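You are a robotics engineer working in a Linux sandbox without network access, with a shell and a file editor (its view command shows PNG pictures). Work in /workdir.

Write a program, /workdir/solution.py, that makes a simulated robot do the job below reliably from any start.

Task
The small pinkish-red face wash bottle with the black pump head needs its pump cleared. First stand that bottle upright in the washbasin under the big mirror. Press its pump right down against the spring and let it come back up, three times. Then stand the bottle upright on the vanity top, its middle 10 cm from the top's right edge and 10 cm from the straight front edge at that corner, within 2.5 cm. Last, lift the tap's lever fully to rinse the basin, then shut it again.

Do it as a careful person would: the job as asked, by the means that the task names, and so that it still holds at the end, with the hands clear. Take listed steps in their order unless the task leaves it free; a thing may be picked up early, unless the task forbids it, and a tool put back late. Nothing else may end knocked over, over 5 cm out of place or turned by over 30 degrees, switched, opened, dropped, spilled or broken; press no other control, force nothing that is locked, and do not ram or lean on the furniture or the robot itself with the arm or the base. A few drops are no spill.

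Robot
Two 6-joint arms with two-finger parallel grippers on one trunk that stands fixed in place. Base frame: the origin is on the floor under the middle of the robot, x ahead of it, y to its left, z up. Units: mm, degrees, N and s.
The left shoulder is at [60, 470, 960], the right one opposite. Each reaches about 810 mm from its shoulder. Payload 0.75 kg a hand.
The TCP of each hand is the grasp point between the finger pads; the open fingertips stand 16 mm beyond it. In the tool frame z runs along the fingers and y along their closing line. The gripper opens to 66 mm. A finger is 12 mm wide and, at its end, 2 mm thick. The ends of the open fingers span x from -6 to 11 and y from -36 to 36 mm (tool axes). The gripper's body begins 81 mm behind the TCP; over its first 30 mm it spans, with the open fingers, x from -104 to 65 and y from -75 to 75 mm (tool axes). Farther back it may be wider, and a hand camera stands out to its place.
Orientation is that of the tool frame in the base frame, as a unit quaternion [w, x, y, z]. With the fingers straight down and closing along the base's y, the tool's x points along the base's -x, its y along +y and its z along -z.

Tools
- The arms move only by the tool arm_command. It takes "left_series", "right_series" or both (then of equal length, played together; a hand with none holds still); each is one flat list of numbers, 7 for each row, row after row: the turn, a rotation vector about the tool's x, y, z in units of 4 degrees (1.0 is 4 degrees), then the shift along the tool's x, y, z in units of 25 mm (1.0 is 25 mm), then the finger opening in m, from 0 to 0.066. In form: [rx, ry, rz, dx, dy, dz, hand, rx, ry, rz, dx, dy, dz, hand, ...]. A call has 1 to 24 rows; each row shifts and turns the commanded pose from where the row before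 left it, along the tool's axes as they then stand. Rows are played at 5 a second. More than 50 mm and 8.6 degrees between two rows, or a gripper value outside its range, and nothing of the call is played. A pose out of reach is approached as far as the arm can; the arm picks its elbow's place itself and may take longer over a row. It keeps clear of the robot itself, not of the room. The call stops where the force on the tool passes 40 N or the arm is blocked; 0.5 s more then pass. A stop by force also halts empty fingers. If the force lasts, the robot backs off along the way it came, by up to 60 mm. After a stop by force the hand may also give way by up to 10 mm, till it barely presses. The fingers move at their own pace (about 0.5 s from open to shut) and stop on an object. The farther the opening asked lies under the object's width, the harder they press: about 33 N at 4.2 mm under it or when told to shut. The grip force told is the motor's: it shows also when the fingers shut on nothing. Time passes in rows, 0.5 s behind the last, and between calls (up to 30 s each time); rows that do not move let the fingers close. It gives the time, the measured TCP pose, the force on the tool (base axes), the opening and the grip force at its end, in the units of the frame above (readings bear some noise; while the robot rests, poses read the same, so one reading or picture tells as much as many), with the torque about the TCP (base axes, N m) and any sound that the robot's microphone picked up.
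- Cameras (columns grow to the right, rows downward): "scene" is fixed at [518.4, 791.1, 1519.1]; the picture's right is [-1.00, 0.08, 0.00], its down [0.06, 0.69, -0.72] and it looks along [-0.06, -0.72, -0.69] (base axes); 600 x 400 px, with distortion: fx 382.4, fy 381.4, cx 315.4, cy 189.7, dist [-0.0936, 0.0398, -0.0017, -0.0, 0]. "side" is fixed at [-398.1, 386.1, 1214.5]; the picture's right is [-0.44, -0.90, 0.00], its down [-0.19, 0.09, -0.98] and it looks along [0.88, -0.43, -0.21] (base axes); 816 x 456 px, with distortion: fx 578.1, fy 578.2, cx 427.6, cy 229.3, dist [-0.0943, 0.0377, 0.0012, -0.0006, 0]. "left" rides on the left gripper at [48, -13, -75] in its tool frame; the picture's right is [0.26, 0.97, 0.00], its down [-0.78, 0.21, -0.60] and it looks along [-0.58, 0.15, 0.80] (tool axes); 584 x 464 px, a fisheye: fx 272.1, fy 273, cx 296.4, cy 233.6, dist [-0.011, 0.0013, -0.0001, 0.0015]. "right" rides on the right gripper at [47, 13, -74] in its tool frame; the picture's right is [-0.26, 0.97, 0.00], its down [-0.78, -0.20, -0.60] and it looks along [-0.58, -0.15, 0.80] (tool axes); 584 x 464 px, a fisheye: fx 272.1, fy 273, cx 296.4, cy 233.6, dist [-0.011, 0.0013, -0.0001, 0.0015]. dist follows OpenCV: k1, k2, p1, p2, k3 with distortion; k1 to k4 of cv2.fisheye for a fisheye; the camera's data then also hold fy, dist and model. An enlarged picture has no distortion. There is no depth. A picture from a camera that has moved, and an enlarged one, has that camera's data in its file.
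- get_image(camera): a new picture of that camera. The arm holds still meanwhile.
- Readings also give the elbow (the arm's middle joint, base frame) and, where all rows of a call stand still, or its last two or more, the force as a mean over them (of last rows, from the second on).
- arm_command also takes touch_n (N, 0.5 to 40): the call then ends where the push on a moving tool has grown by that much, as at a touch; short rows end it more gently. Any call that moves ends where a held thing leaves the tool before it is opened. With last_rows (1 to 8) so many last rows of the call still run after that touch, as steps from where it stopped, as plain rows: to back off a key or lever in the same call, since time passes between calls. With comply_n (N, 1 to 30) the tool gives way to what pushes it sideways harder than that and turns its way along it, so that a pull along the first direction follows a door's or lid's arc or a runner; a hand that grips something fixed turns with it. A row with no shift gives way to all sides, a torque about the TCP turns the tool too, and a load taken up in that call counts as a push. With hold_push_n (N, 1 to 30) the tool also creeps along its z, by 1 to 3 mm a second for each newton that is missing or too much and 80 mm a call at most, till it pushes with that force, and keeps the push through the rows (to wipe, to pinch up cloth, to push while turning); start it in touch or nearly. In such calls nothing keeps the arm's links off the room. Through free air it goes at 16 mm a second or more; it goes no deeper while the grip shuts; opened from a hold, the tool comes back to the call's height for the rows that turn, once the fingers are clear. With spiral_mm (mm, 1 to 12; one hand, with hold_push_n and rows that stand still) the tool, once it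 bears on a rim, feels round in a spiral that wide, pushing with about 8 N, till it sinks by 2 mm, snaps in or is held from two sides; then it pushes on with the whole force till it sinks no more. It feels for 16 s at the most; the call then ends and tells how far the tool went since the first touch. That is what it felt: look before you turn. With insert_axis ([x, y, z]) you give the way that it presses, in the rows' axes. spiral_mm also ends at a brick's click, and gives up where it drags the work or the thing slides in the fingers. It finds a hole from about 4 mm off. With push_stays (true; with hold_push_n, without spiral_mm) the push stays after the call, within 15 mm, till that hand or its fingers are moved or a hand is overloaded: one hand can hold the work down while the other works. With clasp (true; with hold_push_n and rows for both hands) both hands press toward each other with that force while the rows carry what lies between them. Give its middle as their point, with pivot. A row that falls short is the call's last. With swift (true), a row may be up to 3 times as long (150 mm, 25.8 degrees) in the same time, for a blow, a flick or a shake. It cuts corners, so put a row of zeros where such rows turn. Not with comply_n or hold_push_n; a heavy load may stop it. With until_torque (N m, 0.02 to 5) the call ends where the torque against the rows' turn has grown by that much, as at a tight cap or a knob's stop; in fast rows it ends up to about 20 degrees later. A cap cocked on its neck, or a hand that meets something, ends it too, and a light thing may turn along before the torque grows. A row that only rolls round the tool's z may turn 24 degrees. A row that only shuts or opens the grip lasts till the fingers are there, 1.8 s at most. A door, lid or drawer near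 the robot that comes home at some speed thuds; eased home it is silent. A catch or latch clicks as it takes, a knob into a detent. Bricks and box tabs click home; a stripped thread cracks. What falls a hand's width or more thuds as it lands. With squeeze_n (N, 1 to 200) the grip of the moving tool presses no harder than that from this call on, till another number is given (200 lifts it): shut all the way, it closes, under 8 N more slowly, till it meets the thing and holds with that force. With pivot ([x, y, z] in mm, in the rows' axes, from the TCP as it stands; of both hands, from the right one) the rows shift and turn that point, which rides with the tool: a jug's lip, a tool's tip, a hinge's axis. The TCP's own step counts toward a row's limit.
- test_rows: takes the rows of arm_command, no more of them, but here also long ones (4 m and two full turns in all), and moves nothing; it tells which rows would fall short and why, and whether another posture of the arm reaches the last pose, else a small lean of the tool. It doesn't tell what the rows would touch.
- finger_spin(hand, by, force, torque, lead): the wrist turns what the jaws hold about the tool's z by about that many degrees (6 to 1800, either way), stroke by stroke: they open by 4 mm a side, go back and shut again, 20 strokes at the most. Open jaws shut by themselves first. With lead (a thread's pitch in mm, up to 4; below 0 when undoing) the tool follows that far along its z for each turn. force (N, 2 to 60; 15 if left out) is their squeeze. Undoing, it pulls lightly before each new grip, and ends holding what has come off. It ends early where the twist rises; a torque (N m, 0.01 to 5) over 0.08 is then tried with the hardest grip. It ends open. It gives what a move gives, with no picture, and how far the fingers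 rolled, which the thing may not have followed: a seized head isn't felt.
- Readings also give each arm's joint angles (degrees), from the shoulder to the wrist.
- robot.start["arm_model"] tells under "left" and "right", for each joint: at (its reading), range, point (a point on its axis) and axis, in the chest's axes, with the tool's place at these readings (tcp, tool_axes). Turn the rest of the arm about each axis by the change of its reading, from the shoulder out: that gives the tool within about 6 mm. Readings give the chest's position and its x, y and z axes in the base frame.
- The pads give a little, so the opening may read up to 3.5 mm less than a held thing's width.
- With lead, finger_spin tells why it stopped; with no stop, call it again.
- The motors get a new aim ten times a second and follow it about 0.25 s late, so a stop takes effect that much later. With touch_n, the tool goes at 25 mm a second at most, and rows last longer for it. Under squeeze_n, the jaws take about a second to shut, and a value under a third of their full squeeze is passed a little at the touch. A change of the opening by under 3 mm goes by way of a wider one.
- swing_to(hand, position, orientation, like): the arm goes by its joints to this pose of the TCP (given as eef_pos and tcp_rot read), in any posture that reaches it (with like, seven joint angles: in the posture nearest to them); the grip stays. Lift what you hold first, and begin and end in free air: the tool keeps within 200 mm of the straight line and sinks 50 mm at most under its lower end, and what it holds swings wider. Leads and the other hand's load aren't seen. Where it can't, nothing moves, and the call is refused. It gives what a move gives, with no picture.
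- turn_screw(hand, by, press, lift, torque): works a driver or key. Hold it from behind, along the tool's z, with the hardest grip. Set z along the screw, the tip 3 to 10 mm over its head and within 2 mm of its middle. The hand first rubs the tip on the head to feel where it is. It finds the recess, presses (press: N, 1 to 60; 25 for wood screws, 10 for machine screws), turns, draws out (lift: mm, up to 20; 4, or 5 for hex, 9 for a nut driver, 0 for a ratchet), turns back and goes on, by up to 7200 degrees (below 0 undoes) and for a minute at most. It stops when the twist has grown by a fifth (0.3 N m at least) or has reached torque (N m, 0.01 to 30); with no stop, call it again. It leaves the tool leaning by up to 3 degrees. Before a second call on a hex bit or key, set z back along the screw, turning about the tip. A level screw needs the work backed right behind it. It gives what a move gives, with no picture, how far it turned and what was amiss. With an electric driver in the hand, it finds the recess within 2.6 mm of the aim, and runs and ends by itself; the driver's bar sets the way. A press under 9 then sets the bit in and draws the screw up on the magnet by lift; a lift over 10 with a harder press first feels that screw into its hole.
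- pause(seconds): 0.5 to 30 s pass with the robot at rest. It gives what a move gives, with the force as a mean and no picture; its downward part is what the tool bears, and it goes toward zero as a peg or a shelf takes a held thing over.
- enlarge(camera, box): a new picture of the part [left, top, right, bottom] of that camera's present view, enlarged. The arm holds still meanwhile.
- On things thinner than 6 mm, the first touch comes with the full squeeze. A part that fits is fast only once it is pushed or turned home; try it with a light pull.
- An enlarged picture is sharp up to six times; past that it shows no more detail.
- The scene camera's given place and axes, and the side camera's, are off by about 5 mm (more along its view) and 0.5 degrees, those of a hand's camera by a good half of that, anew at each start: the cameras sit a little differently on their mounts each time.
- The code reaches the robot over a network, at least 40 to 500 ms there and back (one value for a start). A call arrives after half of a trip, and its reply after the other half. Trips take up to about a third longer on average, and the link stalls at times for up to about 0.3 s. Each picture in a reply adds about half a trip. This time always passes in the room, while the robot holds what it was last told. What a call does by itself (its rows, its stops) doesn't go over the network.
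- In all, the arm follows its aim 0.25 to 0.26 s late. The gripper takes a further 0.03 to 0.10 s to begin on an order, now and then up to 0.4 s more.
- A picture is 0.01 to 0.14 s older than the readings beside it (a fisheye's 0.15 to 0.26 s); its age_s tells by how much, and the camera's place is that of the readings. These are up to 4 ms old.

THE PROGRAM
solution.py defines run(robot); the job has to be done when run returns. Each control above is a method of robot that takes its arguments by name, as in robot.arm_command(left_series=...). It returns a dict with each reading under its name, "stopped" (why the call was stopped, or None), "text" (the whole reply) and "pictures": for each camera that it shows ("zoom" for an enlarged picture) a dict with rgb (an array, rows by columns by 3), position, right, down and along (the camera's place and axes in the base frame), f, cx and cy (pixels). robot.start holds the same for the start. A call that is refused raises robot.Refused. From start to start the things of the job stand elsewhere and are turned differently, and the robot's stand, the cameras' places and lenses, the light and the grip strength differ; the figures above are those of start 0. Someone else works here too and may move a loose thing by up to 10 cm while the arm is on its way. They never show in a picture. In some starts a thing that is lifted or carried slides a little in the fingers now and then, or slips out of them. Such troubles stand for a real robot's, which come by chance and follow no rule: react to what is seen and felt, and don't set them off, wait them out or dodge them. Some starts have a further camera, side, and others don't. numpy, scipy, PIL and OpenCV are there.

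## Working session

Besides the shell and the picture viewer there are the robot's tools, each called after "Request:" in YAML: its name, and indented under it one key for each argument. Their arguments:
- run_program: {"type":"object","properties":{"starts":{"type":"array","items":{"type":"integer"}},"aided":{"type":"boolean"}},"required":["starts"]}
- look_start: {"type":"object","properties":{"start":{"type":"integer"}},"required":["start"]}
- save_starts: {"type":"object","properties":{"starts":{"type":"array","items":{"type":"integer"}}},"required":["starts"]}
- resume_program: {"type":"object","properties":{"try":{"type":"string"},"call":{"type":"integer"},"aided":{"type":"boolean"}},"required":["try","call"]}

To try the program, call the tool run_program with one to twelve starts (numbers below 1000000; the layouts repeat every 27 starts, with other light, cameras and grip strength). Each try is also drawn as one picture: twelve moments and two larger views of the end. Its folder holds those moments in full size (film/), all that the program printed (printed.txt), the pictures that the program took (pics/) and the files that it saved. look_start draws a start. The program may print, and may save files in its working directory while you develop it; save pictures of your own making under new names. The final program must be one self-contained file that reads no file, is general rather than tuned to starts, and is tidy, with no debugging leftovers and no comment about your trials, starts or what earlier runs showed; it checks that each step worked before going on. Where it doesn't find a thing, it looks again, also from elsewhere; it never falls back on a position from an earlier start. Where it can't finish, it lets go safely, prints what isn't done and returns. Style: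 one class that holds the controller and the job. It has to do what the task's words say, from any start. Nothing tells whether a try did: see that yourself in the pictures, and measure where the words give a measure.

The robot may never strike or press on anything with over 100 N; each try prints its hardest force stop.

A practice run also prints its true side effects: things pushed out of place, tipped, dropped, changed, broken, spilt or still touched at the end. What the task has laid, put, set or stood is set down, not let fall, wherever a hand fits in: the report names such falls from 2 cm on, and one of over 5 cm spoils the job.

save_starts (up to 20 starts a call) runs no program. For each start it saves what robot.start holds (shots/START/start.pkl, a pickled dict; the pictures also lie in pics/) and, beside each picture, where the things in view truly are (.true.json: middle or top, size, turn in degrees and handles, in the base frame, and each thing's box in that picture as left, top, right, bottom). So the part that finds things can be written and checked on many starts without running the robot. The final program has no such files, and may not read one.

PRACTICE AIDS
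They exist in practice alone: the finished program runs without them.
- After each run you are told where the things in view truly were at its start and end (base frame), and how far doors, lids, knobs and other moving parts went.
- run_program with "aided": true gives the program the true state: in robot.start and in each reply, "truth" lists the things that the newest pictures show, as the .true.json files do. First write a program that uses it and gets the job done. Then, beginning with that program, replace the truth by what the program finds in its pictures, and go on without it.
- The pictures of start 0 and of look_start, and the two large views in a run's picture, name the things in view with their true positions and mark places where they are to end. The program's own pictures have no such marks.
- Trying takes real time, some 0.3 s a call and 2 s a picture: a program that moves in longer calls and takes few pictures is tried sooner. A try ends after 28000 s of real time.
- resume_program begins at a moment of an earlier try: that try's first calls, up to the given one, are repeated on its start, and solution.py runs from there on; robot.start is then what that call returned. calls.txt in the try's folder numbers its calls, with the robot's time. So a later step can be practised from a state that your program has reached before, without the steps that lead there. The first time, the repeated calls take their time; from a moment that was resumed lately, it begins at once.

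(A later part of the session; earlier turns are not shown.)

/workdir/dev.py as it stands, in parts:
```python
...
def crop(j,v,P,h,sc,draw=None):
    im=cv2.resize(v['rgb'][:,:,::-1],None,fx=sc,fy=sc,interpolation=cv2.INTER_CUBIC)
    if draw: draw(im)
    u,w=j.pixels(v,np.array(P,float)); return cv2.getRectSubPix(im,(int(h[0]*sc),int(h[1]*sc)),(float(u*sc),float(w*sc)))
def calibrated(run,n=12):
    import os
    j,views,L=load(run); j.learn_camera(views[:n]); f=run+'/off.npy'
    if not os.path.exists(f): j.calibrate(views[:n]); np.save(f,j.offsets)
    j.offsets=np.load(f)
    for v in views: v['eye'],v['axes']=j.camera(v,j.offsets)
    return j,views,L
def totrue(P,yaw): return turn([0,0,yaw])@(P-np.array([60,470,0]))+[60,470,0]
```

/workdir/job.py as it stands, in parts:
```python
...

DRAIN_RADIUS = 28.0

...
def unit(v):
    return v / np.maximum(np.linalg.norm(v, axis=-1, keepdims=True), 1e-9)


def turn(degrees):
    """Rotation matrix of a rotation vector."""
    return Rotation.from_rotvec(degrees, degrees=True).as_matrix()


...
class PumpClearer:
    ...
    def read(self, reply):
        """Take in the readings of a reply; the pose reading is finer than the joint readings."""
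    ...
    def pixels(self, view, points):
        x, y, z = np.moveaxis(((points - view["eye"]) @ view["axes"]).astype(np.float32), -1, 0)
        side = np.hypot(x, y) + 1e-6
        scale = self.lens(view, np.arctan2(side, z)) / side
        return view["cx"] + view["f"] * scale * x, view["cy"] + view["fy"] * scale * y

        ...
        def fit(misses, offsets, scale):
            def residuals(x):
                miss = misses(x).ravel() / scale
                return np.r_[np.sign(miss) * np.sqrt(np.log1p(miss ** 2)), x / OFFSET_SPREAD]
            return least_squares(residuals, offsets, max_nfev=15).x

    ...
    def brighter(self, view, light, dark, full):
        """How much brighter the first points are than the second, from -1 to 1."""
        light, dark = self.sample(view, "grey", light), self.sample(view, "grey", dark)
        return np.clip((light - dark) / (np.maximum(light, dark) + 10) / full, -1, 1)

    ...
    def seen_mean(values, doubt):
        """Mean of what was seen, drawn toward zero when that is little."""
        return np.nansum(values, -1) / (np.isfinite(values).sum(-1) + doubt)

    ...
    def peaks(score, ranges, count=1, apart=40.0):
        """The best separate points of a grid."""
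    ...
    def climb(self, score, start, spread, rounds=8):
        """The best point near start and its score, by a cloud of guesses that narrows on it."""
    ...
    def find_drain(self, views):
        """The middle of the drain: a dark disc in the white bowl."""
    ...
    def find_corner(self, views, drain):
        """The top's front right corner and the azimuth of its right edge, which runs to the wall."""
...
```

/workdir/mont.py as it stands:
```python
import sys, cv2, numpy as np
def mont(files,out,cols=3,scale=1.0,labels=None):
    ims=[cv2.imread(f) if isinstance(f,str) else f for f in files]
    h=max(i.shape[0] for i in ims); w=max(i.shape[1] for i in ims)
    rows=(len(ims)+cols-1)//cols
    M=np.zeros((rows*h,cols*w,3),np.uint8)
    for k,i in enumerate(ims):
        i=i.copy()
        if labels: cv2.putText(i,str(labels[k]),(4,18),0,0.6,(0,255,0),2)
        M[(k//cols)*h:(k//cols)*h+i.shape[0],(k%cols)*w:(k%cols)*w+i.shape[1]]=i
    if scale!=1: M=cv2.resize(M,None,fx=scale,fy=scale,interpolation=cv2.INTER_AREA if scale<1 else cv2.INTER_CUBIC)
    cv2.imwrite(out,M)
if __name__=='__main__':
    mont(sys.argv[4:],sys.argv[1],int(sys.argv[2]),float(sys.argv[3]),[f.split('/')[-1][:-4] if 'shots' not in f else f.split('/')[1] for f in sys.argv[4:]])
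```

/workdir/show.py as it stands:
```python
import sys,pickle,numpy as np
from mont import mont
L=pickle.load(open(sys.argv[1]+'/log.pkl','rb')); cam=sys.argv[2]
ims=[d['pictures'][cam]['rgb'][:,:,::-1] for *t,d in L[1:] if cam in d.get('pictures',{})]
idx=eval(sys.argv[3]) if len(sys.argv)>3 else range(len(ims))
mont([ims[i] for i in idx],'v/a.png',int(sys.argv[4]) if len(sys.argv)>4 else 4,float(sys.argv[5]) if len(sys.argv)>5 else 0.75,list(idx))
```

```bash
cd /workdir && cat t5.py; cat exp/e3.py; cat exp/base.py; cat runs/005_start0/printed.txt | head -150
```

```text
from dev import *
ims=[]
for run in sys.argv[1:]:
    j,views,L=calibrated(run); T={t['name']:t for t in L[0][2]['truth']}; B=np.array(T['face wash bottle']['centre'])*[1,1,0]+[0,0,830]
    j.calibrate(views)
    f,ax,val=j.find_standing([views[13]],B,60); f1=f
    f,ax,val=j.fit_bottle([views[i] for i in (5,6,7,8,9,10,11,12,13,13,13)],f,spread=(3,3,3,.01,.01)); print(f-B,f1-f,val)
    v=views[13]; d=f-v['eye']; print(v['eye']-f); d[2]=0; d=unit(d); u=np.array([d[1],-d[0],0]); s=5
    a,b=np.meshgrid(np.arange(-35*s,35*s)/s,180-np.arange(200*s)/s)
    x,y=j.pixels(v,f+a[...,None]*u+b[...,None]*UP); im=cv2.remap(v['rgb'][:,:,::-1],x.astype(np.float32),y.astype(np.float32),cv2.INTER_CUBIC)
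    for i in range(0,200,10): im[i*s,::5]=(0,200,0); cv2.putText(im,str(180-i),(0,i*s-2),0,.4,(255,0,0),1)
    for i in range(5,70,10): im[::5,i*s]=(0,200,0)
    ims.append(im)
mont(ims,'v/a.png',4)
def run(robot):
    x=X(robot)
    def tr(tag):
        d=x.pic(tag='pic'); x.pic('scene')
        b=truth(x.log[-1][1],'face wash bottle'); p=truth(x.log[-1][1],'face wash bottle pump'); l=truth(x.log[-1][1],'washbasin tap lever')
        print('   T',tag,b and (b['centre'],b['tilt']),p and (p['now'],p['handles']),l and l['now']); return p
    try:
        B=np.array([530,38,908.]); R=toolR(-50,32); z=R[:,2]; h=np.r_[z[:2],0]/np.hypot(*z[:2])
        x.go(B-z*130+[0,0,60],R); x.go(B-h*70,still=1); tr('pre')
        for i in range(5): x.go(x.p+[0,0,2],tag='up2')
        x.go(B-h*70,step=10)
        x.go(B,step=10); tr('at')
        x.grip(0.0); tr('gripped')
        x.go(B+[0,0,45],step=10,still=2); tr('lifted')
        R=toolR(-60,32)
        x.go([488,345,953],R); tr('over')
        x.go([488,345,825],step=15,still=2); tr('low')
        for i in range(8): x.go(x.p-[0,0,5],tag='down',still=2)
        tr('down')
        x.go(x.p+[0,0,8]); x.grip(0.066); p=tr('open')
        z=R[:,2]; x.go(x.p-z*90,step=15); tr('back')
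        x.go([450,400,1000],toolR(-60,60)); tr('back2')
        x.grip(0.0); H=np.array(p['handles'][0])
        x.go(H+[0,0,50],toolR(-60,90),still=1); tr('above')
        x.go(H+[0,0,22],step=8,still=1); tr('near')
        for i in range(10):
            x.go(x.p-[0,0,4],tag='press',still=2)
            if x.last['stopped']: break
            if i%2: tr('pressed')
        x.go(H+[0,0,50],step=8); tr('up')
        x.go([450,380,1050],toolR(-20,60)); x.grip(0.05)
        x.go([570,348,1020],toolR(0,55)); tr('tap')
        x.go([618,348,958],step=10); tr('tap2')
        x.grip(0.0); tr('tapg')
        pv=np.array([704,348,922.]); r=x.p-pv
        for a in list(range(4,41,4))+list(range(28,-13,-4)):
            x.go(pv+Rot.from_euler('y',a,degrees=True).apply(r),tag=f'a{a}',still=1)
            l=truth(x.pic('scene'),'washbasin tap lever'); print('   L',l['now'])
            if x.last['stopped']: break
        x.go(pv+r); x.grip(0.05); x.go([570,348,1020]); tr('end')
    finally: x.save()
import numpy as np, pickle, cv2
from scipy.spatial.transform import Rotation as Rot
np.set_printoptions(precision=1, suppress=True, linewidth=200)
def quatR(q): return Rot.from_quat([q[1],q[2],q[3],q[0]]).as_matrix()
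def toolR(az, pitch, roll=0):
    a,p=np.radians([az,pitch])
    z=np.array([np.cos(a)*np.cos(p),np.sin(a)*np.cos(p),-np.sin(p)])
    y=np.array([-np.sin(a),np.cos(a),0]); x=np.cross(y,z)
    return np.c_[x,y,z]@Rot.from_euler('z',roll,degrees=True).as_matrix()
class X:
    def __init__(s,robot):
        s.r=robot; s.last=robot.start; s.log=[('start',robot.start)]; s.gap=0.066
        s.p,s.R=s.pose()
    def pose(s,d=None):
        d=d or s.last
        return np.array(d['left_eef_pos']),quatR(d['left_tcp_rot'])
    def rec(s,tag,d):
        s.log.append((tag,d))
        if 'left_eef_pos' in d:
            s.last=d
            p,R=s.pose()
            if not getattr(s,'quiet',0): print(tag,p,'e',p-s.p,'F',d.get('left_mean force') or d.get('left_force'),'gap',d.get('left_finger_gap'),d.get('left_grip_force'),d.get('stopped') or '',list(d.get('pictures',{})) or '')
        return d
    def rows(s,p,R,step=30,turn=7,n=None):
        rv=Rot.from_matrix(s.R.T@R).as_rotvec()
        n=n or int(max(1,np.ceil(np.linalg.norm(p-s.p)/step),np.ceil(np.degrees(np.linalg.norm(rv))/turn)))
        out=[];Rc=s.R.copy()
        for i in range(n):
            out.append(list(np.degrees(rv)/n/4)+list(Rc.T@(p-s.p)/n/25)+[s.gap])
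            Rc=Rc@Rot.from_rotvec(rv/n).as_matrix()
        return out
    def go(s,p=None,R=None,tag='go',step=30,turn=7,still=0,n=None,**k):
        p=s.p if p is None else np.array(p,float); R=s.R if R is None else R
        rows=s.rows(p,R,step,turn,n)+[[0]*6+[s.gap]]*still
        s.p,s.R=p,R
        while rows:
            d=s.rec(tag,s.r.arm_command(left_series=[float(v) for r in rows[:24] for v in r],**k)); rows=rows[24:]
            if d['stopped']: print(d['text']); break
        return d
    def grip(s,g,**k):
        s.gap=g
        return s.go(tag='grip',**k)
    def pic(s,cam='left',tag='pic'):
        d=s.r.get_image(camera=cam); s.log.append((tag,d)); return d
    def zoom(s,cam,box,tag='zoom'):
        d=s.r.enlarge(camera=cam,box=[int(b) for b in box]); s.log.append((tag,d)); return d
    def save(s):
        pickle.dump([(t,dict(d)) for t,d in s.log],open('log.pkl','wb'))
def truth(d,name):
    t=d['truth']
    if isinstance(t,dict): t=t.get('things',t)
    for x in t:
        if x['name']==name: return x
def project(c,P):
    P=np.atleast_2d(P)-c['position']
    x,y,z=P@c['right'],P@c['down'],P@c['along']
    k=c.get('dist'); m=c.get('model')
    if m=='fisheye':
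        r=np.hypot(x,y)+1e-12; t=np.arctan2(r,z); td=t*(1+k[0]*t**2+k[1]*t**4+k[2]*t**6+k[3]*t**8)
        u,v=td*x/r,td*y/r
    else:
        u,v=x/z,y/z
        if k is not None:
            r2=u*u+v*v; g=1+k[0]*r2+k[1]*r2**2+k[4]*r2**3
            u,v=u*g+2*k[2]*u*v+k[3]*(r2+2*u*u), v*g+k[2]*(r2+2*v*v)+2*k[3]*u*v
    return np.c_[c['f']*u+c['cx'],c.get('fy',c['f'])*v+c['cy']]
go [ 456.9  120.9 1044.3] e [-2.2 -1.6  7.4] F [1.9, -1.2, 5.7] gap 65.9 0.1  
go [483.7  93.9 909.8] e [-1.3  2.3  1.8] F [-9.8, 10.1, 5.9] gap 65.9 0.1  
   T pre ([530.0, 38.0, 898.0], 0) (-0.0, [[530.0, 38.0, 998.0]]) -0.0
up2 [483.5  93.1 909.7] e [-1.5  1.5 -0.3] F [-9.7, 8.5, 2.5] gap 65.9 0.0  
up2 [483.3  92.8 909.7] e [-1.7  1.2 -2.3] F [-7.3, 5.9, 1.1] gap 65.9 0.0  
up2 [483.1  92.6 909.7] e [-1.9  1.  -4.3] F [-4.9, 4.8, -0.2] gap 65.9 0.0  
up2 [482.6  92.3 909.6] e [-2.4  0.7 -6.4] F [-2.2, 2.7, -2.2] gap 65.9 0.0  
up2 [482.4  92.7 908.7] e [-2.6  1.1 -9.3] F [-4.1, 4.2, -3.0] gap 65.9 0.1  
go [484.8  91.7 912.3] e [-0.2  0.1  4.3] F [-0.5, -2.0, 5.3] gap 65.9 0.1  
go [528.7  40.7 908.5] e [-1.3  2.7  0.5] F [-9.9, 11.1, 6.8] gap 65.9 0.1  
   T at ([530.0, 38.0, 898.0], 0) (-0.0, [[530.0, 38.0, 998.0]]) -0.0
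grip [529.1  38.9 908.9] e [-0.9  0.9  0.9] F [-9.09, 8.93, 6.05] gap 48.8 33.0  
   T gripped ([533.0, 39.0, 899.0], 0) (-0.0, [[533.0, 39.0, 998.0]]) -0.0
go [527.4  40.7 920.9] e [ -2.6   2.7 -32.1] F [-1.34, -0.9, -9.23] gap 48.8 33.0  
   T lifted ([531.0, 42.0, 911.0], 2) (-0.0, [[533.0, 41.0, 1010.0]]) -0.0
go [487.6 343.6 941.6] e [ -0.4  -1.4 -11.4] F [15.4, -0.7, -8.0] gap 48.8 32.9  
   T over ([490.0, 343.0, 934.0], 3) (-0.0, [[491.0, 348.0, 1033.0]]) -0.0
go [486.5 344.7 826.5] e [-1.5 -0.3  1.5] F [-3.33, 0.34, 4.1] gap 48.8 33.3  
   T low ([490.0, 344.0, 819.0], 3) (-0.0, [[489.0, 348.0, 919.0]]) -0.0
down [486.2 344.7 821.6] e [-1.8 -0.3  1.6] F [-4.13, 0.71, 4.84] gap 48.8 33.1  
down [485.3 344.5 816. ] e [-2.7 -0.5  1. ] F [-7.23, 0.26, 5.11] gap 48.8 33.0  
down [484.9 344.7 810.8] e [-3.1 -0.3  0.8] F [-7.29, -0.31, 5.23] gap 48.8 33.2  
down [484.4 344.5 804.6] e [-3.6 -0.5 -0.4] F [-10.68, -0.27, 5.94] gap 48.8 33.0  
down [484.3 344.2 799.9] e [-3.7 -0.8 -0.1] F [-11.55, -0.15, 6.05] gap 48.8 33.4  
down [485.6 343.2 798.1] e [-2.4 -1.8  3.1] F [-11.72, 0.6, 10.02] gap 48.8 33.1  
down [487.2 341.5 797.4] e [-0.8 -3.5  7.4] F [-14.06, -0.55, 15.36] gap 48.8 32.6  
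down [489.1 341.  797.3] e [ 1.1 -4.  12.3] F [-15.36, 1.3, 20.29] gap 48.8 33.2  
   T down ([493.0, 340.0, 791.0], 0) (-0.0, [[494.0, 340.0, 890.0]]) -0.0
go [489.3 341.  797.5] e [ 1.3 -4.   4.5] F [0.1, -1.0, 4.7] gap 48.8 32.6  
grip [489.2 340.9 797.6] e [ 1.2 -4.1  4.6] F [-1.44, 0.29, -0.38] gap 65.9 0.0  
   T open ([493.0, 340.0, 790.0], 0) (-0.0, [[493.0, 340.0, 890.0]]) -0.0
go [449.7 407.8 832.3] e [-0.1 -3.3 -8.4] F [11.7, 1.5, -11.0] gap 65.9 0.0  
   T back ([493.0, 340.0, 790.0], 0) (-0.0, [[493.0, 340.0, 890.0]]) -0.0
go [447.3 400.6 986.4] e [ -2.7   0.6 -13.6] F [-0.7, 0.3, -9.0] gap 65.9 0.1  
   T back2 ([493.0, 340.0, 790.0], 0) (-0.0, [[493.0, 340.0, 890.0]]) -0.0
grip [447.6 400.2 988.7] e [ -2.4   0.2 -11.3] F [0.27, -0.21, -7.02] gap 0.0 25.9  
go [489.4 340.3 940.5] e [-3.6  0.3  0.5] F [-18.1, 5.2, -3.9] gap 0.0 26.2  
   T above ([493.0, 340.0, 790.0], 0) (-0.0, [[493.0, 340.0, 890.0]]) -0.0
go [493.2 339.1 916.7] e [ 0.2 -0.9  4.7] F [3.8, -1.2, 6.8] gap 0.0 25.5  
   T near ([493.0, 340.0, 790.0], 0) (-0.0, [[493.0, 340.0, 890.0]]) -0.0
press [493.2 338.9 912.7] e [ 0.2 -1.1  4.7] F [4.16, -0.65, 6.16] gap 0.0 25.9  
press [493.4 338.8 908.3] e [ 0.4 -1.2  4.3] F [3.77, -0.48, 6.4] gap 0.0 25.9  
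   T pressed ([493.0, 340.0, 790.0], 0) (-0.0, [[493.0, 340.0, 890.0]]) -0.0
press [494.  338.3 905.5] e [ 1.  -1.7  5.5] F [3.77, -0.38, 7.17] gap 0.0 25.5  
press [494.  338.4 903.4] e [ 1.  -1.6  7.4] F [3.64, -0.3, 8.28] gap 0.0 25.2  
   T pressed ([493.0, 340.0, 790.0], 0) (2.9, [[493.0, 340.0, 887.0]]) -0.0
press [494.  338.4 900.7] e [ 1.  -1.6  8.7] F [3.92, -0.88, 10.27] gap 0.0 26.2  
press [494.1 338.3 898.6] e [ 1.1 -1.7 10.6] F [3.57, -0.55, 12.09] gap 0.0 26.3  
   T pressed ([493.0, 340.0, 790.0], 0) (7.5, [[493.0, 340.0, 882.0]]) -0.0
press [495.2 338.  896.2] e [ 2.2 -2.  12.2] F [2.64, -0.73, 13.87] gap 0.0 25.7  
press [496.3 337.7 894.7] e [ 3.3 -2.3 14.7] F [3.56, -1.02, 15.61] gap 0.0 26.0  
   T pressed ([494.0, 340.0, 791.0], 1) (11.9, [[495.0, 339.0, 878.0]]) -0.0
press [497.2 337.7 893.3] e [ 4.2 -2.3 17.3] F [5.47, -0.94, 20.58] gap 0.0 25.4  
press [499.3 337.1 893.6] e [ 6.3 -2.9 21.6] F [7.55, -1.29, 26.11] gap 0.0 25.5  
   T pressed ([496.0, 339.0, 791.0], 2) (13.0, [[498.0, 339.0, 878.0]]) -0.0
go [488.7 340.2 923.7] e [ -4.3   0.2 -16.3] F [-1.6, 0.8, -9.5] gap 0.0 25.3  
   T up ([494.0, 340.0, 790.0], 0) (-0.0, [[494.0, 340.0, 890.0]]) -0.0
go [ 450.8  379.2 1044. ] e [ 0.8 -0.8 -6. ] F [14.9, -3.8, 5.2] gap 0.0 25.5  
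grip [ 449.8  379.4 1043.5] e [-0.2 -0.6 -6.5] F [14.25, -3.84, 4.64] gap 50.3 0.0  
go [ 565.5  348.3 1017.8] e [-4.5  0.3 -2.2] F [-14.6, 6.3, -5.3] gap 50.3 0.0  
   T tap ([494.0, 340.0, 790.0], 0) (-0.0, [[494.0, 340.0, 890.0]]) -0.0
go [612.8 346.8 956.4] e [-5.2 -1.2 -1.6] F [-18.0, 4.0, -2.0] gap 50.3 0.0  
   T tap2 ([494.0, 340.0, 790.0], 0) (-0.0, [[494.0, 340.0, 890.0]]) -0.0
grip [613.9 346.  956.6] e [-4.1 -2.  -1.4] F [-15.13, 3.02, -0.09] gap 23.7 32.9  
   T tapg ([494.0, 340.0, 790.0], 0) (-0.0, [[494.0, 340.0, 890.0]]) 0.1
a4 [614.6 345.7 958.7] e [-6.1 -2.3 -5.2] F [-24.4, 6.3, -5.8] gap 23.7 32.9  
   L 1.5
a8 [617.6 346.1 965. ] e [-6.2 -1.9 -4.6] F [-25.2, 5.4, -3.9] gap 23.7 33.2  
   L 6.2
a12 [621.  345.8 971.1] e [-6.4 -2.2 -4. ] F [-25.5, 5.6, -4.8] gap 23.7 33.5  
   L 10.8
a16 [624.8 345.8 976.9] e [-6.5 -2.2 -3.4] F [-24.8, 6.1, -5.6] gap 23.7 33.4  
   L 15.5
a20 [629.3 346.3 982.2] e [-6.2 -1.7 -3. ] F [-24.9, 5.3, -5.1] gap 23.7 32.4  
   L 20.1
a24 [635.4 346.2 988.4] e [-4.7 -1.8 -1.5] F [-26.2, 5.6, -4.6] gap 23.3 33.4  
   L 26.1
a28 [638.2 346.2 990.7] e [-6.8 -1.8 -3.5] F [-34.7, 8.1, -5.2] gap 23.3 32.8  
   L 28.0
a32 [638.2 346.2 990.7] e [-11.9  -1.8  -7.4] F [12.6, -2.9, 10.4] gap 23.3 33.3 stopped in row 2 (left hand): the force on the tool passed its limit at 40 N (the readings are from after the stop); the commanded pose is now the measured one 
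time: 114.3
left_eef_pos: [638.2, 346.2, 990.7]
left_tcp_rot: [0.281, -0.001, 0.96, -0.001]
left_force: [12.6, -2.9, 10.4]
left_moment: [-0.04, 0.41, 0.04]
left_finger_gap: 23.3
left_grip_force: 33.3
left_joint angles: [14.7, 27.0, 0.0, 70.9, -10.1, 50.8, 18.9]
left_elbow: [243.0, 422.0, 1200.1]
right_eef_pos: [300.3, -469.8, 1157.8]
right_tcp_rot: [-0.005, 0.001, 1.0, 0.001]
right_force: [0.4, -0.7, -0.2]
right_moment: [0.0, -0.01, 0.02]
right_finger_gap: 65.9
right_grip_force: 0.0
right_joint angles: [0.0, -19.1, 0.0, 90.7, 0.1, 109.1, 0.1]
right_elbow: [18.0, -470.0, 1263.0]
left joints allow a turn about the tool's z of: [190.0, -150.0]
chest position: [-0.2, -0.0, 960.1]
chest axes: [[1.0, 0.0, 0.0004], [0.0, 1.0, 0.0], [-0.0004, 0.0, 1.0]]
stops so far: 1, the hardest at 40 N
stopped in row 2 (left hand): the force on the tool passed its limit at 40 N (the readings are from after the stop); the commanded pose is now the measured one
   L 28.0
go [611.  345.8 951.4] e [-7.  -2.2 -6.6] F [29.5, -7.7, 3.2] gap 22.6 33.0  
grip [611.1 345.9 951.4] e [-6.9 -2.1 -6.6] F [2.24, -1.27, 0.82] gap 50.3 0.1  
go [ 562.2  347.4 1006.3] e [ -7.8  -0.6 -13.7] F [18.8, -5.7, 1.7] gap 50.3 0.0  
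   T end ([494.0, 340.0, 790.0], 0) (-0.0, [[494.0, 340.0, 890.0]]) 0.0
```

```bash
cd /workdir && cat > t6.py <<'E'
from dev import *
ims=[]
for s in (1,3,5,9):
    j,views,L=calibrated(f'runs/006_start{s}')
    d,val=j.find_drain(views[:12])
    T=views[16]['truth']
    print(s,d,val,{k:v for k,v in T.items() if 'tap' in k})
    for i in (2,15,16,17,18):
        v=views[i]
        ims.append(crop(j,v,d+[95,3,230],(150,150),2.6))
mont(ims,'v/a.png',5,1.0)
E
python3 t6.py
```

```text
1 [549.9 309.9 727.7] 0.6903717041015625 {'washbasin tap lever': {'name': 'washbasin tap lever', 'centre': [677.0, 298.0, 937.0], 'handles': [[612.0, 298.0, 960.0]], 'moves': 'turns', 'axis': [0.0, 1.0, 0.0], 'pivot': [704.0, 298.0, 922.0], 'now': -0.0, 'shut_open': [0.0, 28.0]}}
3 [534.1 235.  723.6] 0.6217236836751302 {'washbasin tap lever': {'name': 'washbasin tap lever', 'centre': [677.0, 248.0, 937.0], 'handles': [[612.0, 248.0, 960.0]], 'moves': 'turns', 'axis': [0.0, 1.0, 0.0], 'pivot': [704.0, 248.0, 922.0], 'now': -0.0, 'shut_open': [0.0, 28.0]}}
5 [589.  289.  720.7] 0.7651554170202036 {'washbasin tap lever': {'name': 'washbasin tap lever', 'centre': [727.0, 298.0, 937.0], 'handles': [[662.0, 298.0, 960.0]], 'moves': 'turns', 'axis': [0.0, 1.0, 0.0], 'pivot': [754.0, 298.0, 922.0], 'now': -0.0, 'shut_open': [0.0, 28.0]}}
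9 [584.5 302.9 723.4] 0.7144045829772949 {'washbasin tap lever': {'name': 'washbasin tap lever', 'centre': [727.0, 298.0, 937.0], 'handles': [[662.0, 298.0, 960.0]], 'moves': 'turns', 'axis': [0.0, 1.0, 0.0], 'pivot': [754.0, 298.0, 922.0], 'now': -0.0, 'shut_open': [0.0, 28.0]}}
```

View /workdir/v/a.png

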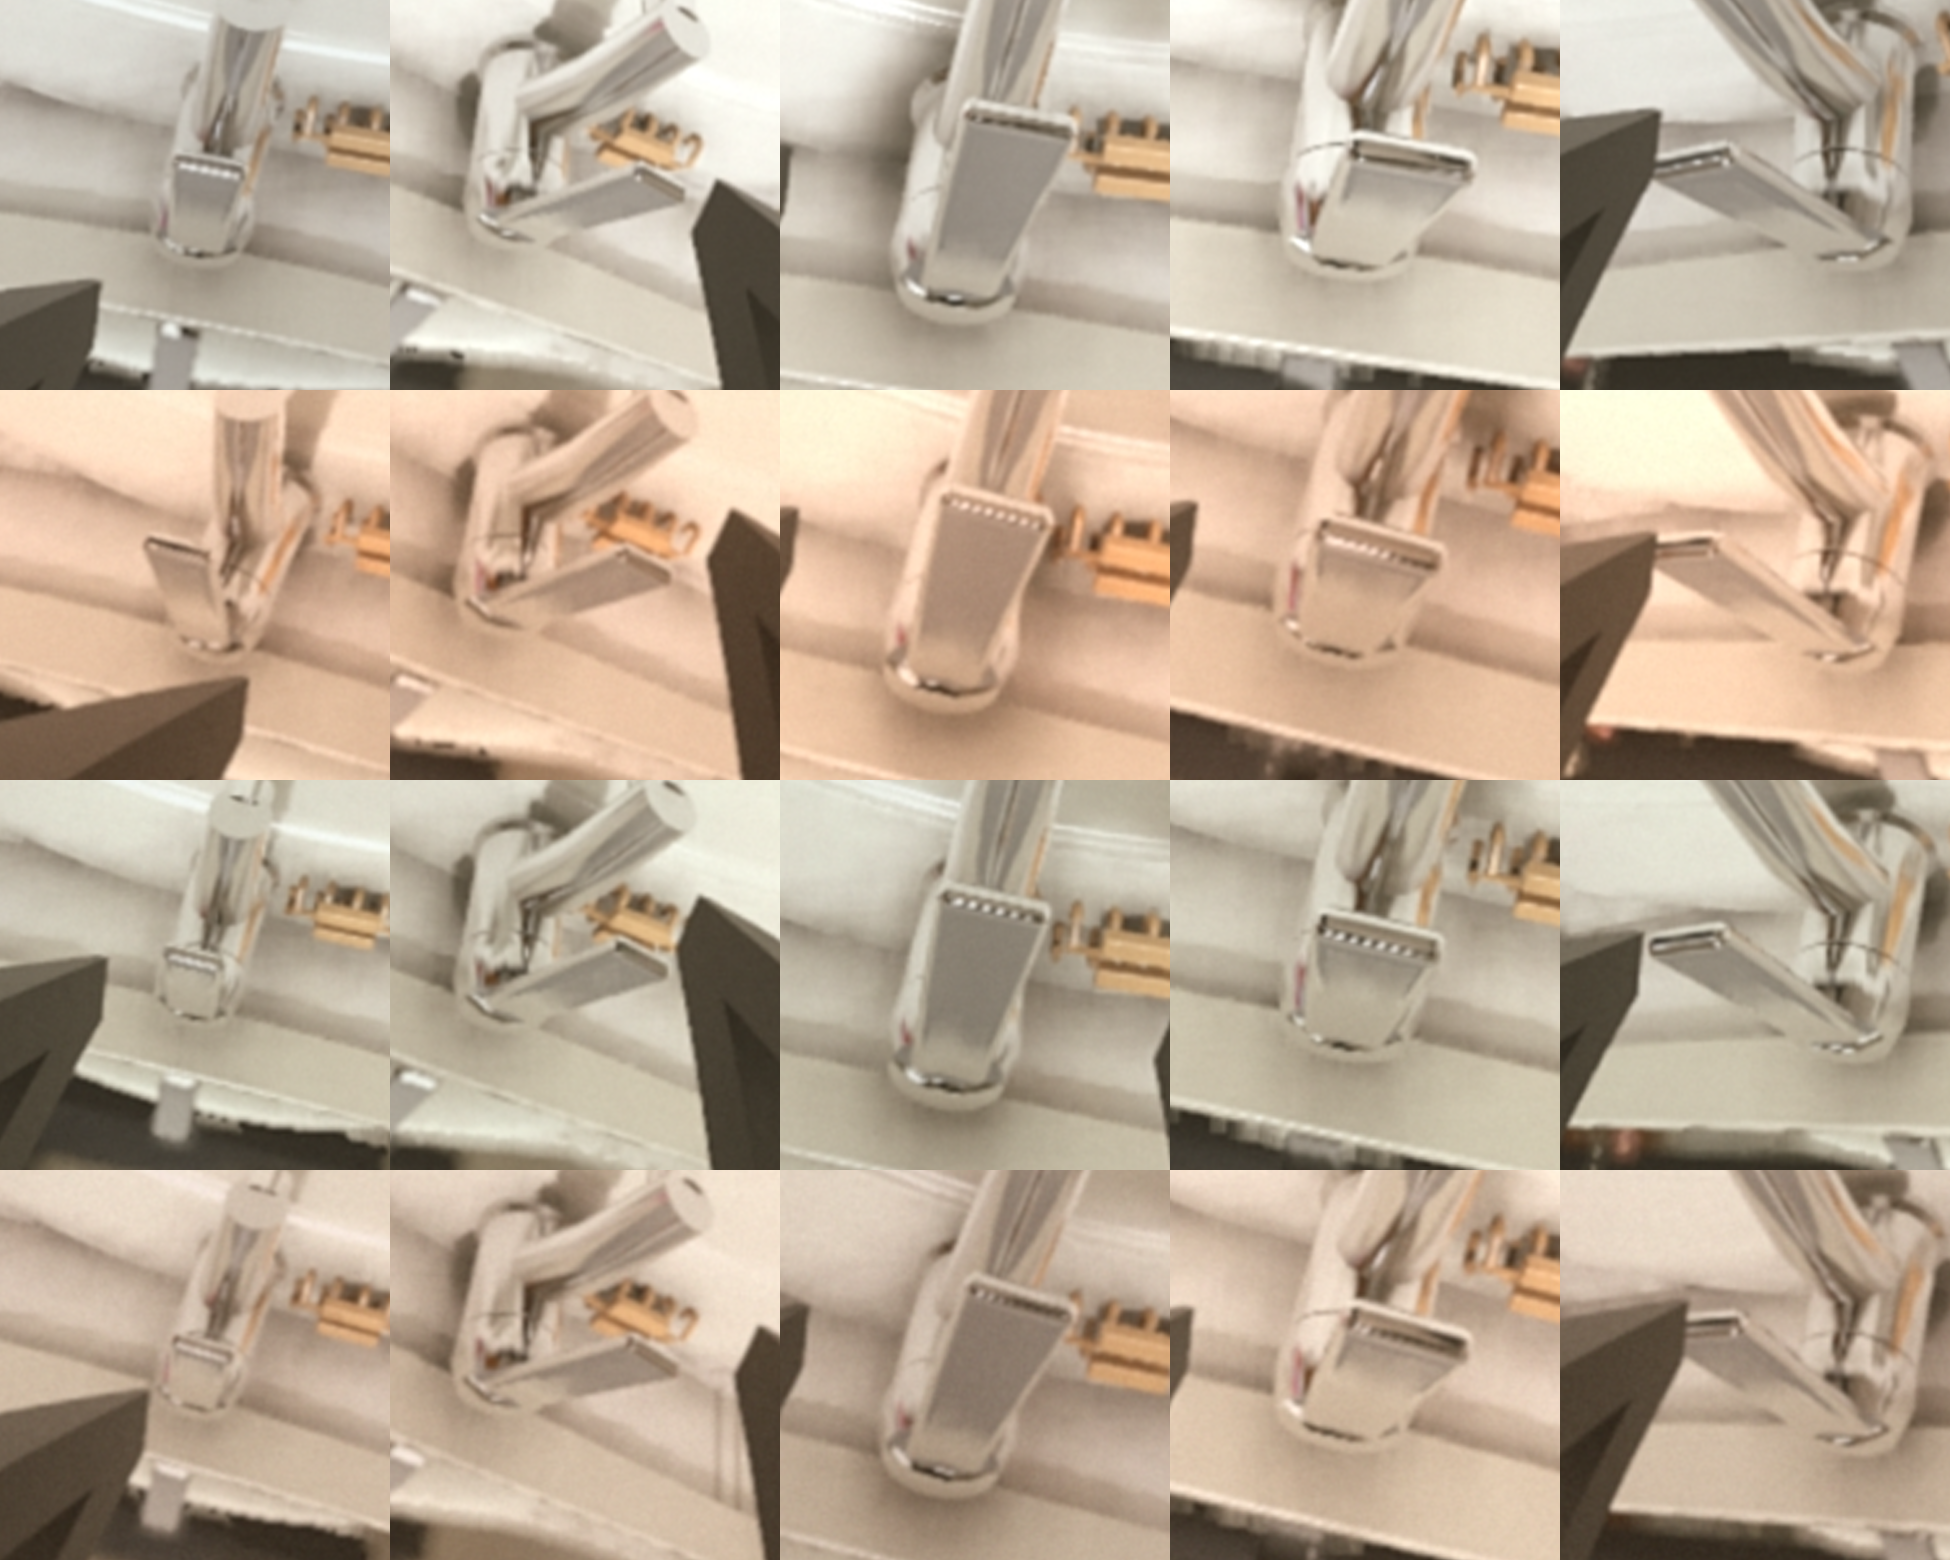

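```bash
cd /workdir && cat >> job.py <<'E'

    def find_lever(self, views, guess, yaw, span):
        """The middle of the upper front edge of the shut lever: a dull strip between bright bevels."""
        room = turn([0, 0, yaw]) @ turn([0, LEVER_SLOPE, 0])
        back, across = np.meshgrid(np.arange(3, 36, 4.0), [-1, 1])
        sides = np.stack([back, across * 10.0, 0 * back], -1).reshape(-1, 3)
        face = np.array([[0, y, -1.5] for y in np.linspace(-8, 8, 7)])

        def match(tips, margin):
            tips, values = tips[:, None], []
            for view in views:
                out = np.sign(sides) * [0, margin, 0]
                flank = self.brighter(view, tips + (sides + out) @ room.T, tips + (sides - out) @ room.T, 0.2)
                beyond = unit(np.cross(view["eye"] - tips, room[:, 1])) * -margin
                front = self.brighter(view, tips + face @ room.T + beyond * 2, tips + face @ room.T, 0.3)
                values.append(np.minimum(self.seen_mean(flank[:, :9], 1), self.seen_mean(flank[:, 9:], 1))
                              + self.seen_mean(front, 1))
            return np.mean(values, 0) / 2

        tips = self.peaks(lambda t: match(t, 2.0), [np.arange(-span, span, 2.0) + g for g in guess], 3, 8.0)
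        return max((self.climb(lambda t: match(t, 1.3), tip, [1, 1, 1], 5) for tip in tips), key=lambda fit: fit[1])
E
sed -i 's/^DRAIN_RADIUS = 28.0/DRAIN_RADIUS = 28.0\nLEVER_SLOPE = 13.0/' job.py
cat > t6.py <<'E'
from dev import *
ims=[]
for s in (1,3,5,9):
    j,views,L=calibrated(f'runs/006_start{s}')
    d,val=j.find_drain(views[:12]); c,yaw,val=j.find_corner(views[:12],d)
    T=views[16]['truth']['washbasin tap lever']
    t=time.time();tip,val=j.find_lever([views[i] for i in (15,16,18)],d+turn([0,0,yaw])@[66,3,241],yaw,25)
    print(s,d,yaw,tip,turn([0,0,-yaw])@(tip-d),val,totrue(tip,-yaw)-T['handles'][0],time.time()-t)
    for sub in ([16],[15,16],[16,18],[15,18],[15,16,17,18]):
        t2,v2=j.find_lever([views[i] for i in sub],d+turn([0,0,yaw])@[66,3,241],yaw,25); print('   ',sub,t2-tip,round(v2,2))
    room=turn([0,0,yaw])@turn([0,13,0]); sc=8
    a,b=np.meshgrid(np.arange(-20*sc,20*sc)/sc,np.arange(-15*sc,45*sc)/sc)
    for i in (15,16,17,18):
        v=views[i]
        x,y=j.pixels(v,tip-a[...,None]*room[:,1]+b[...,None]*room[:,0]); im=cv2.remap(v['rgb'][:,:,::-1],x.astype(np.float32),y.astype(np.float32),cv2.INTER_CUBIC)
        im[15*sc,::4]=(0,255,0); im[::4,10*sc]=(0,255,0); im[::4,30*sc]=(0,255,0)
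        ims.append(im)
mont(ims,'v/a.png',8,0.75)
E
python3 t6.py
```

```text
1 [549.9 309.9 727.7] 1.2730632892074765 [603.1 314.8 976.8] [ 53.3   3.7 249.1] 0.36301856973656904 [-12.4   4.8  16.8] 0.39340734481811523
    [16] [-7.1 -2.7  9.5] 0.76
    [15, 16] [-7.4 -2.8 10.1] 0.45
    [16, 18] [ 0.3  0.  -0.2] 0.47
    [15, 18] [-3.5 -8.5  1.7] 0.32
    [15, 16, 17, 18] [ 4.2  0.6 -4.2] 0.36
3 [534.1 235.  723.6] -1.2429385172421459 [591.3 236.  975.6] [ 57.1   2.2 252. ] 0.23559421174050799 [-15.8  -0.5  15.6] 0.4439089298248291
    [16] [-6.5  1.4 -5.7] 0.52
    [15, 16] [ 8.5 -0.3  1.2] 0.26
    [16, 18] [-0.   0.   0.1] 0.31
    [15, 18] [-19.   20.8   6.6] 0.3
    [15, 16, 17, 18] [  2.5   1.3 -10.2] 0.25
5 [589.  289.  720.7] -0.2799134654763258 [646.4 291.6 968.8] [ 57.4   2.9 248.2] 0.27901170965698024 [-14.7  -3.5   8.8] 0.41217875480651855
    [16] [-6.9 -0.1  1.8] 0.66
    [15, 16] [-14.9 -17.5  11.9] 0.31
    [16, 18] [-9.  -0.3  3.7] 0.41
    [15, 18] [-2.4 -8.1  1.5] 0.35
    [15, 16, 17, 18] [  3.7   3.3 -12.9] 0.31
9 [584.5 302.9 723.4] 0.822485547624988 [648.4 308.3 963.6] [ 64.    4.5 240.2] 0.3722306446660133 [-16.    1.9   3.6] 0.43346595764160156
    [16] [-4.  -0.6  5. ] 0.68
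    [15, 16] [ 0.1 -0.  -0. ] 0.44
    [16, 18] [-1.2 -0.2  1.3] 0.45
    [15, 18] [-1.1 -0.9  0.8] 0.28
    [15, 16, 17, 18] [-1.  -0.2  1.3] 0.39
```

View /workdir/v/a.png

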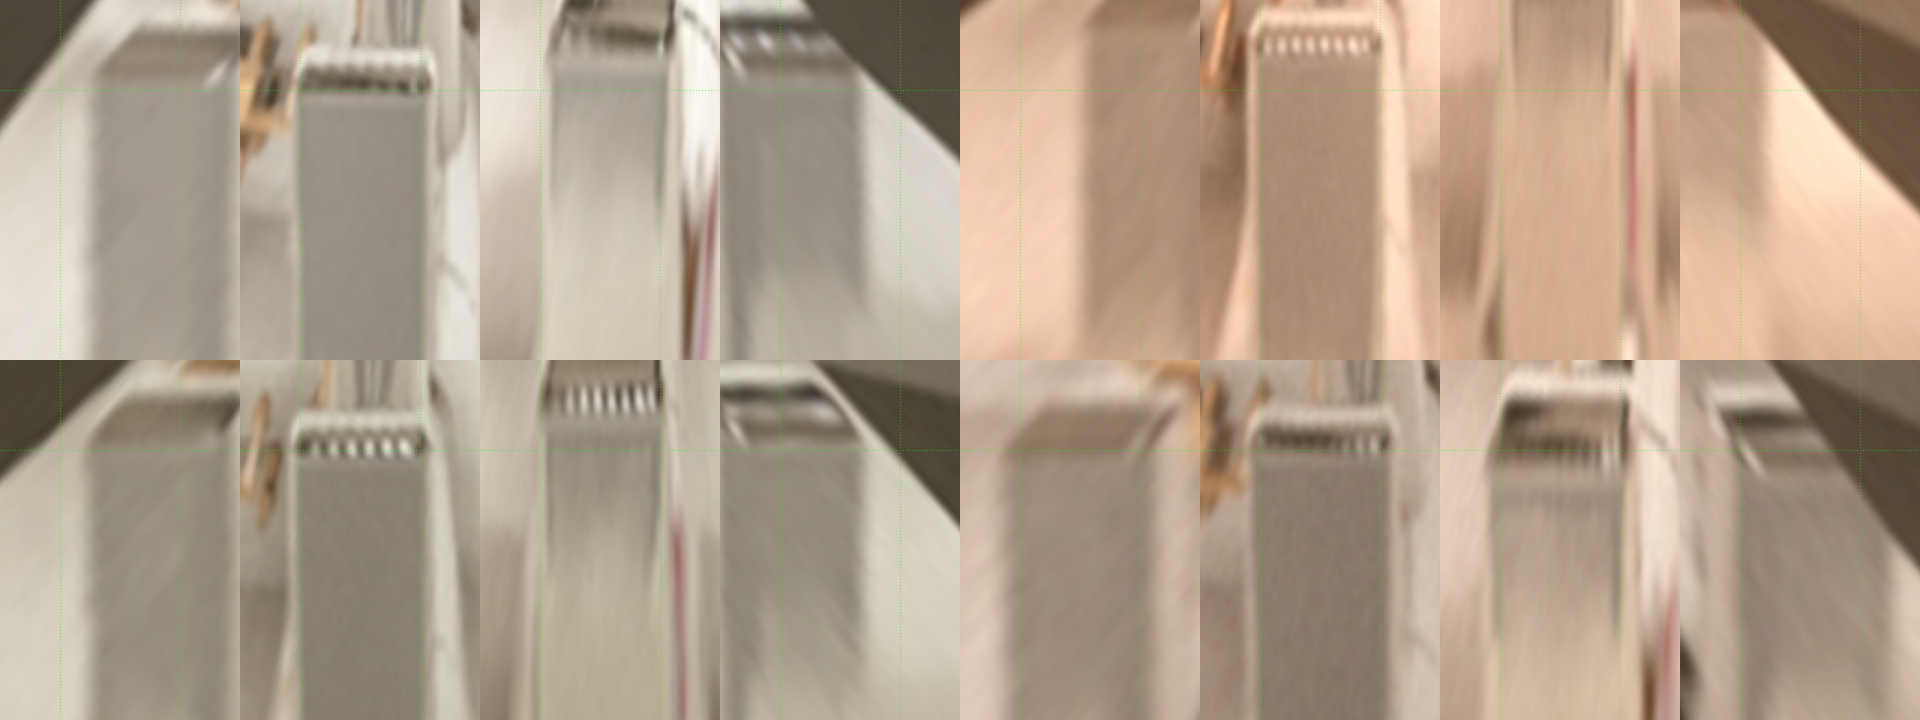

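```bash
cd /workdir && cat > t7.py <<'E'
from dev import *
ims=[]
for s in (1,3,5,9):
    j,views,L=calibrated(f'runs/006_start{s}')
    d,val=j.find_drain(views[:12]); c,yaw,val=j.find_corner(views[:12],d)
    T=views[16]['truth']['washbasin tap lever']
    g=d+turn([0,0,yaw])@[66,3,241]
    back=np.arange(6,36,3.0)
    def sc(G,m=1.0):
        out=[]
        for v in [views[i] for i in (15,16,18)]:
            for sd in (-1,1):
                R=turn([0,0,yaw])
                P=np.stack([back*np.cos(np.radians(G[:,3:4])), G[:,0:1]+sd*G[:,2:3]+0*back, G[:,1:2]-back*np.sin(np.radians(G[:,3:4]))],-1)@R.T+g
                o=R[:,1]*sd*m
                out.append(j.seen_mean(j.brighter(v,P+o,P-o,0.25),1))
        return np.mean(out,0)
    b,_=j.climb(lambda G:sc(G,2.5),[0,0,11,13],[4,5,1,3]); b,val=j.climb(sc,b,[1,2,1,3])
    tip=g+turn([0,0,yaw])@[0,b[0],b[1]]
    print(s,b,val,totrue(tip,-yaw)-T['handles'][0])
    room=turn([0,0,yaw])@turn([0,b[3],0]); k=8
    a,b=np.meshgrid(np.arange(-20*k,20*k)/k,np.arange(-15*k,45*k)/k)
    for i in (15,16,17,18):
        v=views[i]
        x,y=j.pixels(v,tip-a[...,None]*room[:,1]+b[...,None]*room[:,0]); im=cv2.remap(v['rgb'][:,:,::-1],x.astype(np.float32),y.astype(np.float32),cv2.INTER_CUBIC)
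        im[15*k,::4]=(0,255,0); im[::4,10*k]=(0,255,0); im[::4,30*k]=(0,255,0)
        ims.append(im)
mont(ims,'v/a.png',8,0.75)
E
python3 t7.py
```

```text
1 [ 0.  -0.1 12.7 12.4] 0.43368308110670606 [0.2 4.1 8.7]
3 [-0.2 -0.5 11.6 12.2] 0.45208040511969366 [-6.9  0.1  4.1]
5 [-0.7  0.  11.8 12.9] 0.5055587544585719 [-6.1 -4.1  1.7]
9 [ 1.  -1.1 11.3 11.8] 0.4424553597063729 [-14.    1.4   3.3]
```

View /workdir/v/a.png

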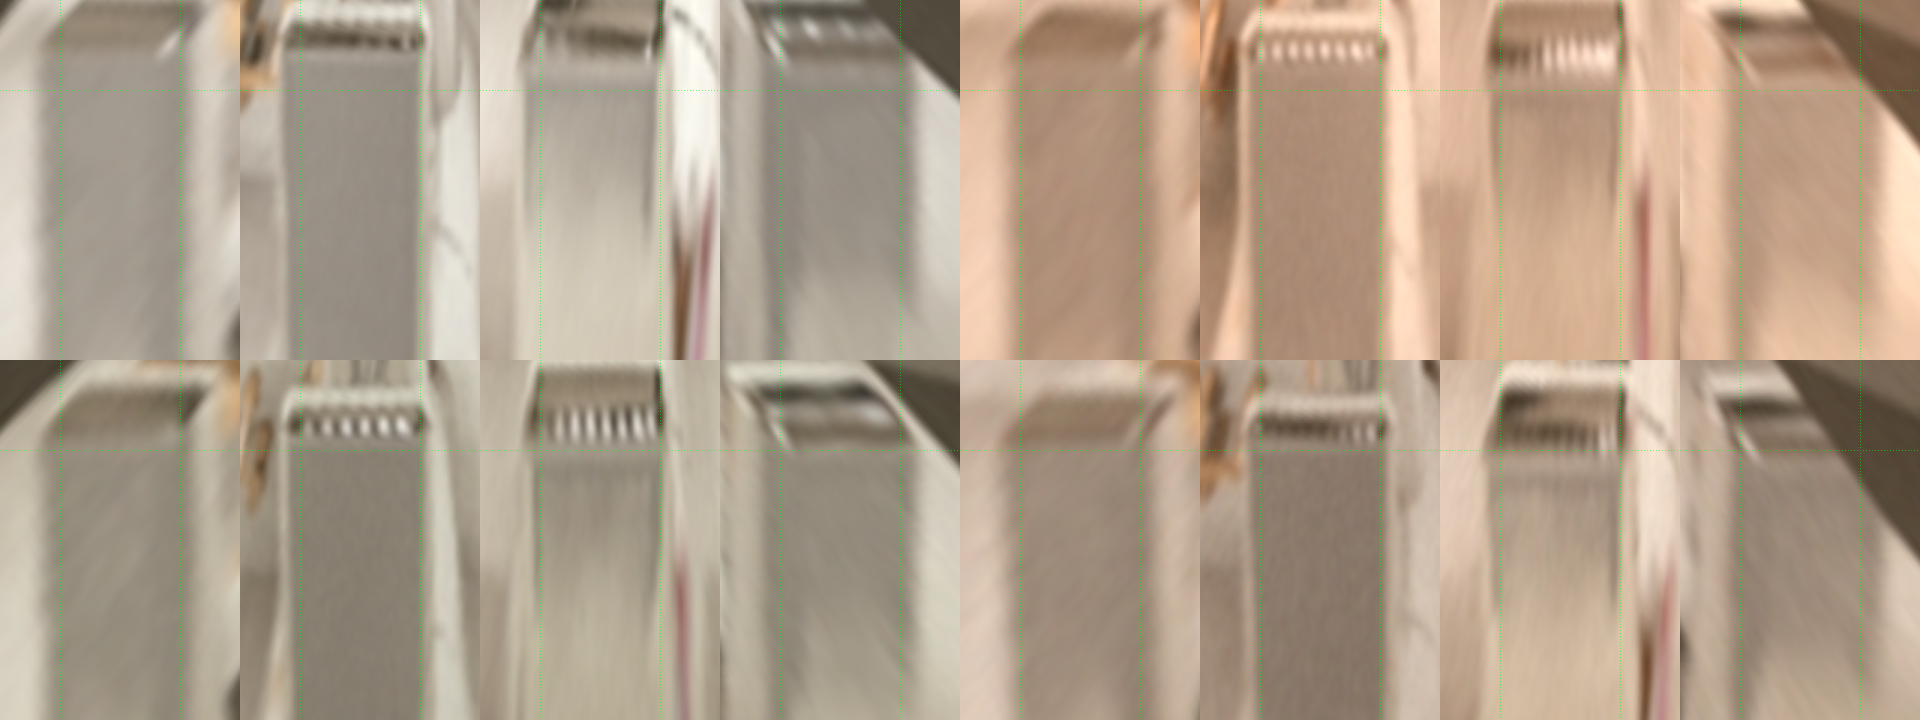

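```bash
cd /workdir && python3 - <<'E'
s=open('job.py').read()
i=s.index('    def find_lever')
s=s[:i]+'''    def find_lever(self, views, guess, yaw, span):
        """The tip of the shut lever: its top is a dull strip between bright bevels, its front face is dark."""
        frame = turn([0, 0, yaw]) @ turn([0, LEVER_SLOPE, 0])
        back, left, _ = frame.T
        strip, face = back * np.arange(2, 36, 4.0)[:, None], np.array([[0, y, -3] for y in range(-8, 9, 2)]) @ frame.T

        def match(tips, margin):
            tips, values = tips[:, None], []
            for view in views:
                beyond = unit(np.cross(left, view["eye"] - tips - face)) * -(2.5 + margin)
                values.append(self.brighter(view, tips + face + beyond, tips + face, 0.3))
                values += [self.brighter(view, tips + strip + side * (LEVER_HALF + margin),
                                         tips + strip + side * (LEVER_HALF - margin), 0.25) for side in (left, -left)]
            return self.seen_mean(np.hstack(values), 6)

        tips = self.peaks(lambda t: match(t, 2.0), [np.arange(-span, span, 2.5) + g for g in guess], 3, 8.0)
        return max((self.climb(lambda t: match(t, 1.2), tip, [1, 1, 1], 5) for tip in tips), key=lambda fit: fit[1])
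'''
s=s.replace("LEVER_SLOPE = 13.0","LEVER_SLOPE, LEVER_HALF = 12.3, 11.5")
open('job.py','w').write(s)
E
python3 t6.py
```

```text
1 [549.9 309.9 727.7] 1.2730632892074765 [610.2 315.5 970.2] [ 60.4   4.3 242.5] 0.6310168737652658 [-5.4  5.3 10.2] 0.3472785949707031
    [16] [ 3.4  0.9 -3.9] 0.68
    [15, 16] [ 1.3  0.5 -1.3] 0.64
    [16, 18] [0.3 0.1 0.1] 0.64
    [15, 18] [-0.4 -0.1 -0.2] 0.57
    [15, 16, 17, 18] [ 0.2  0.4 -0.5] 0.6
3 [534.1 235.  723.6] -1.2429385172421459 [597.1 236.5 964.8] [ 62.9   2.8 241.2] 0.5783025853774126 [-10.    0.2   4.8] 0.3651695251464844
    [16] [ 7.8  0.1 -3.1] 0.62
    [15, 16] [ 0.1  0.1 -0.5] 0.57
    [16, 18] [ 1.5 -0.  -0.1] 0.6
    [15, 18] [-1.  -0.2  0.2] 0.56
    [15, 16, 17, 18] [ 0.3  0.2 -0.5] 0.51
5 [589.  289.  720.7] -0.2799134654763258 [655.2 291.2 961.5] [ 66.2   2.5 240.8] 0.635601920643072 [-5.9 -3.9  1.5] 0.3656015396118164
    [16] [ 0.1 -0.2  1.1] 0.66
    [15, 16] [-0.3 -0.1  0.2] 0.64
    [16, 18] [ 1.1 -0.1 -0.3] 0.65
    [15, 18] [-0.8  0.2  0.2] 0.58
    [15, 16, 17, 18] [ 0.6  0.2 -0.2] 0.59
9 [584.5 302.9 723.4] 0.822485547624988 [650.5 307.8 963.4] [ 66.1   4.  240. ] 0.6320975233868855 [-13.8   1.4   3.4] 0.38293933868408203
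    [16] [ 5.5  1.2 -6.3] 0.7
    [15, 16] [ 0.8  0.2 -0.6] 0.63
    [16, 18] [ 0.2 -0.   0. ] 0.64
    [15, 18] [-0.2 -0.2  0. ] 0.56
    [15, 16, 17, 18] [ 0.3  0.3 -0. ] 0.58
```

```bash
cd /workdir
python3 show.py runs/005_start0 left "[0,2,3,5,6,7,8,9,10,11,14,17]" 4 0.8
```

```text
(no output)
```

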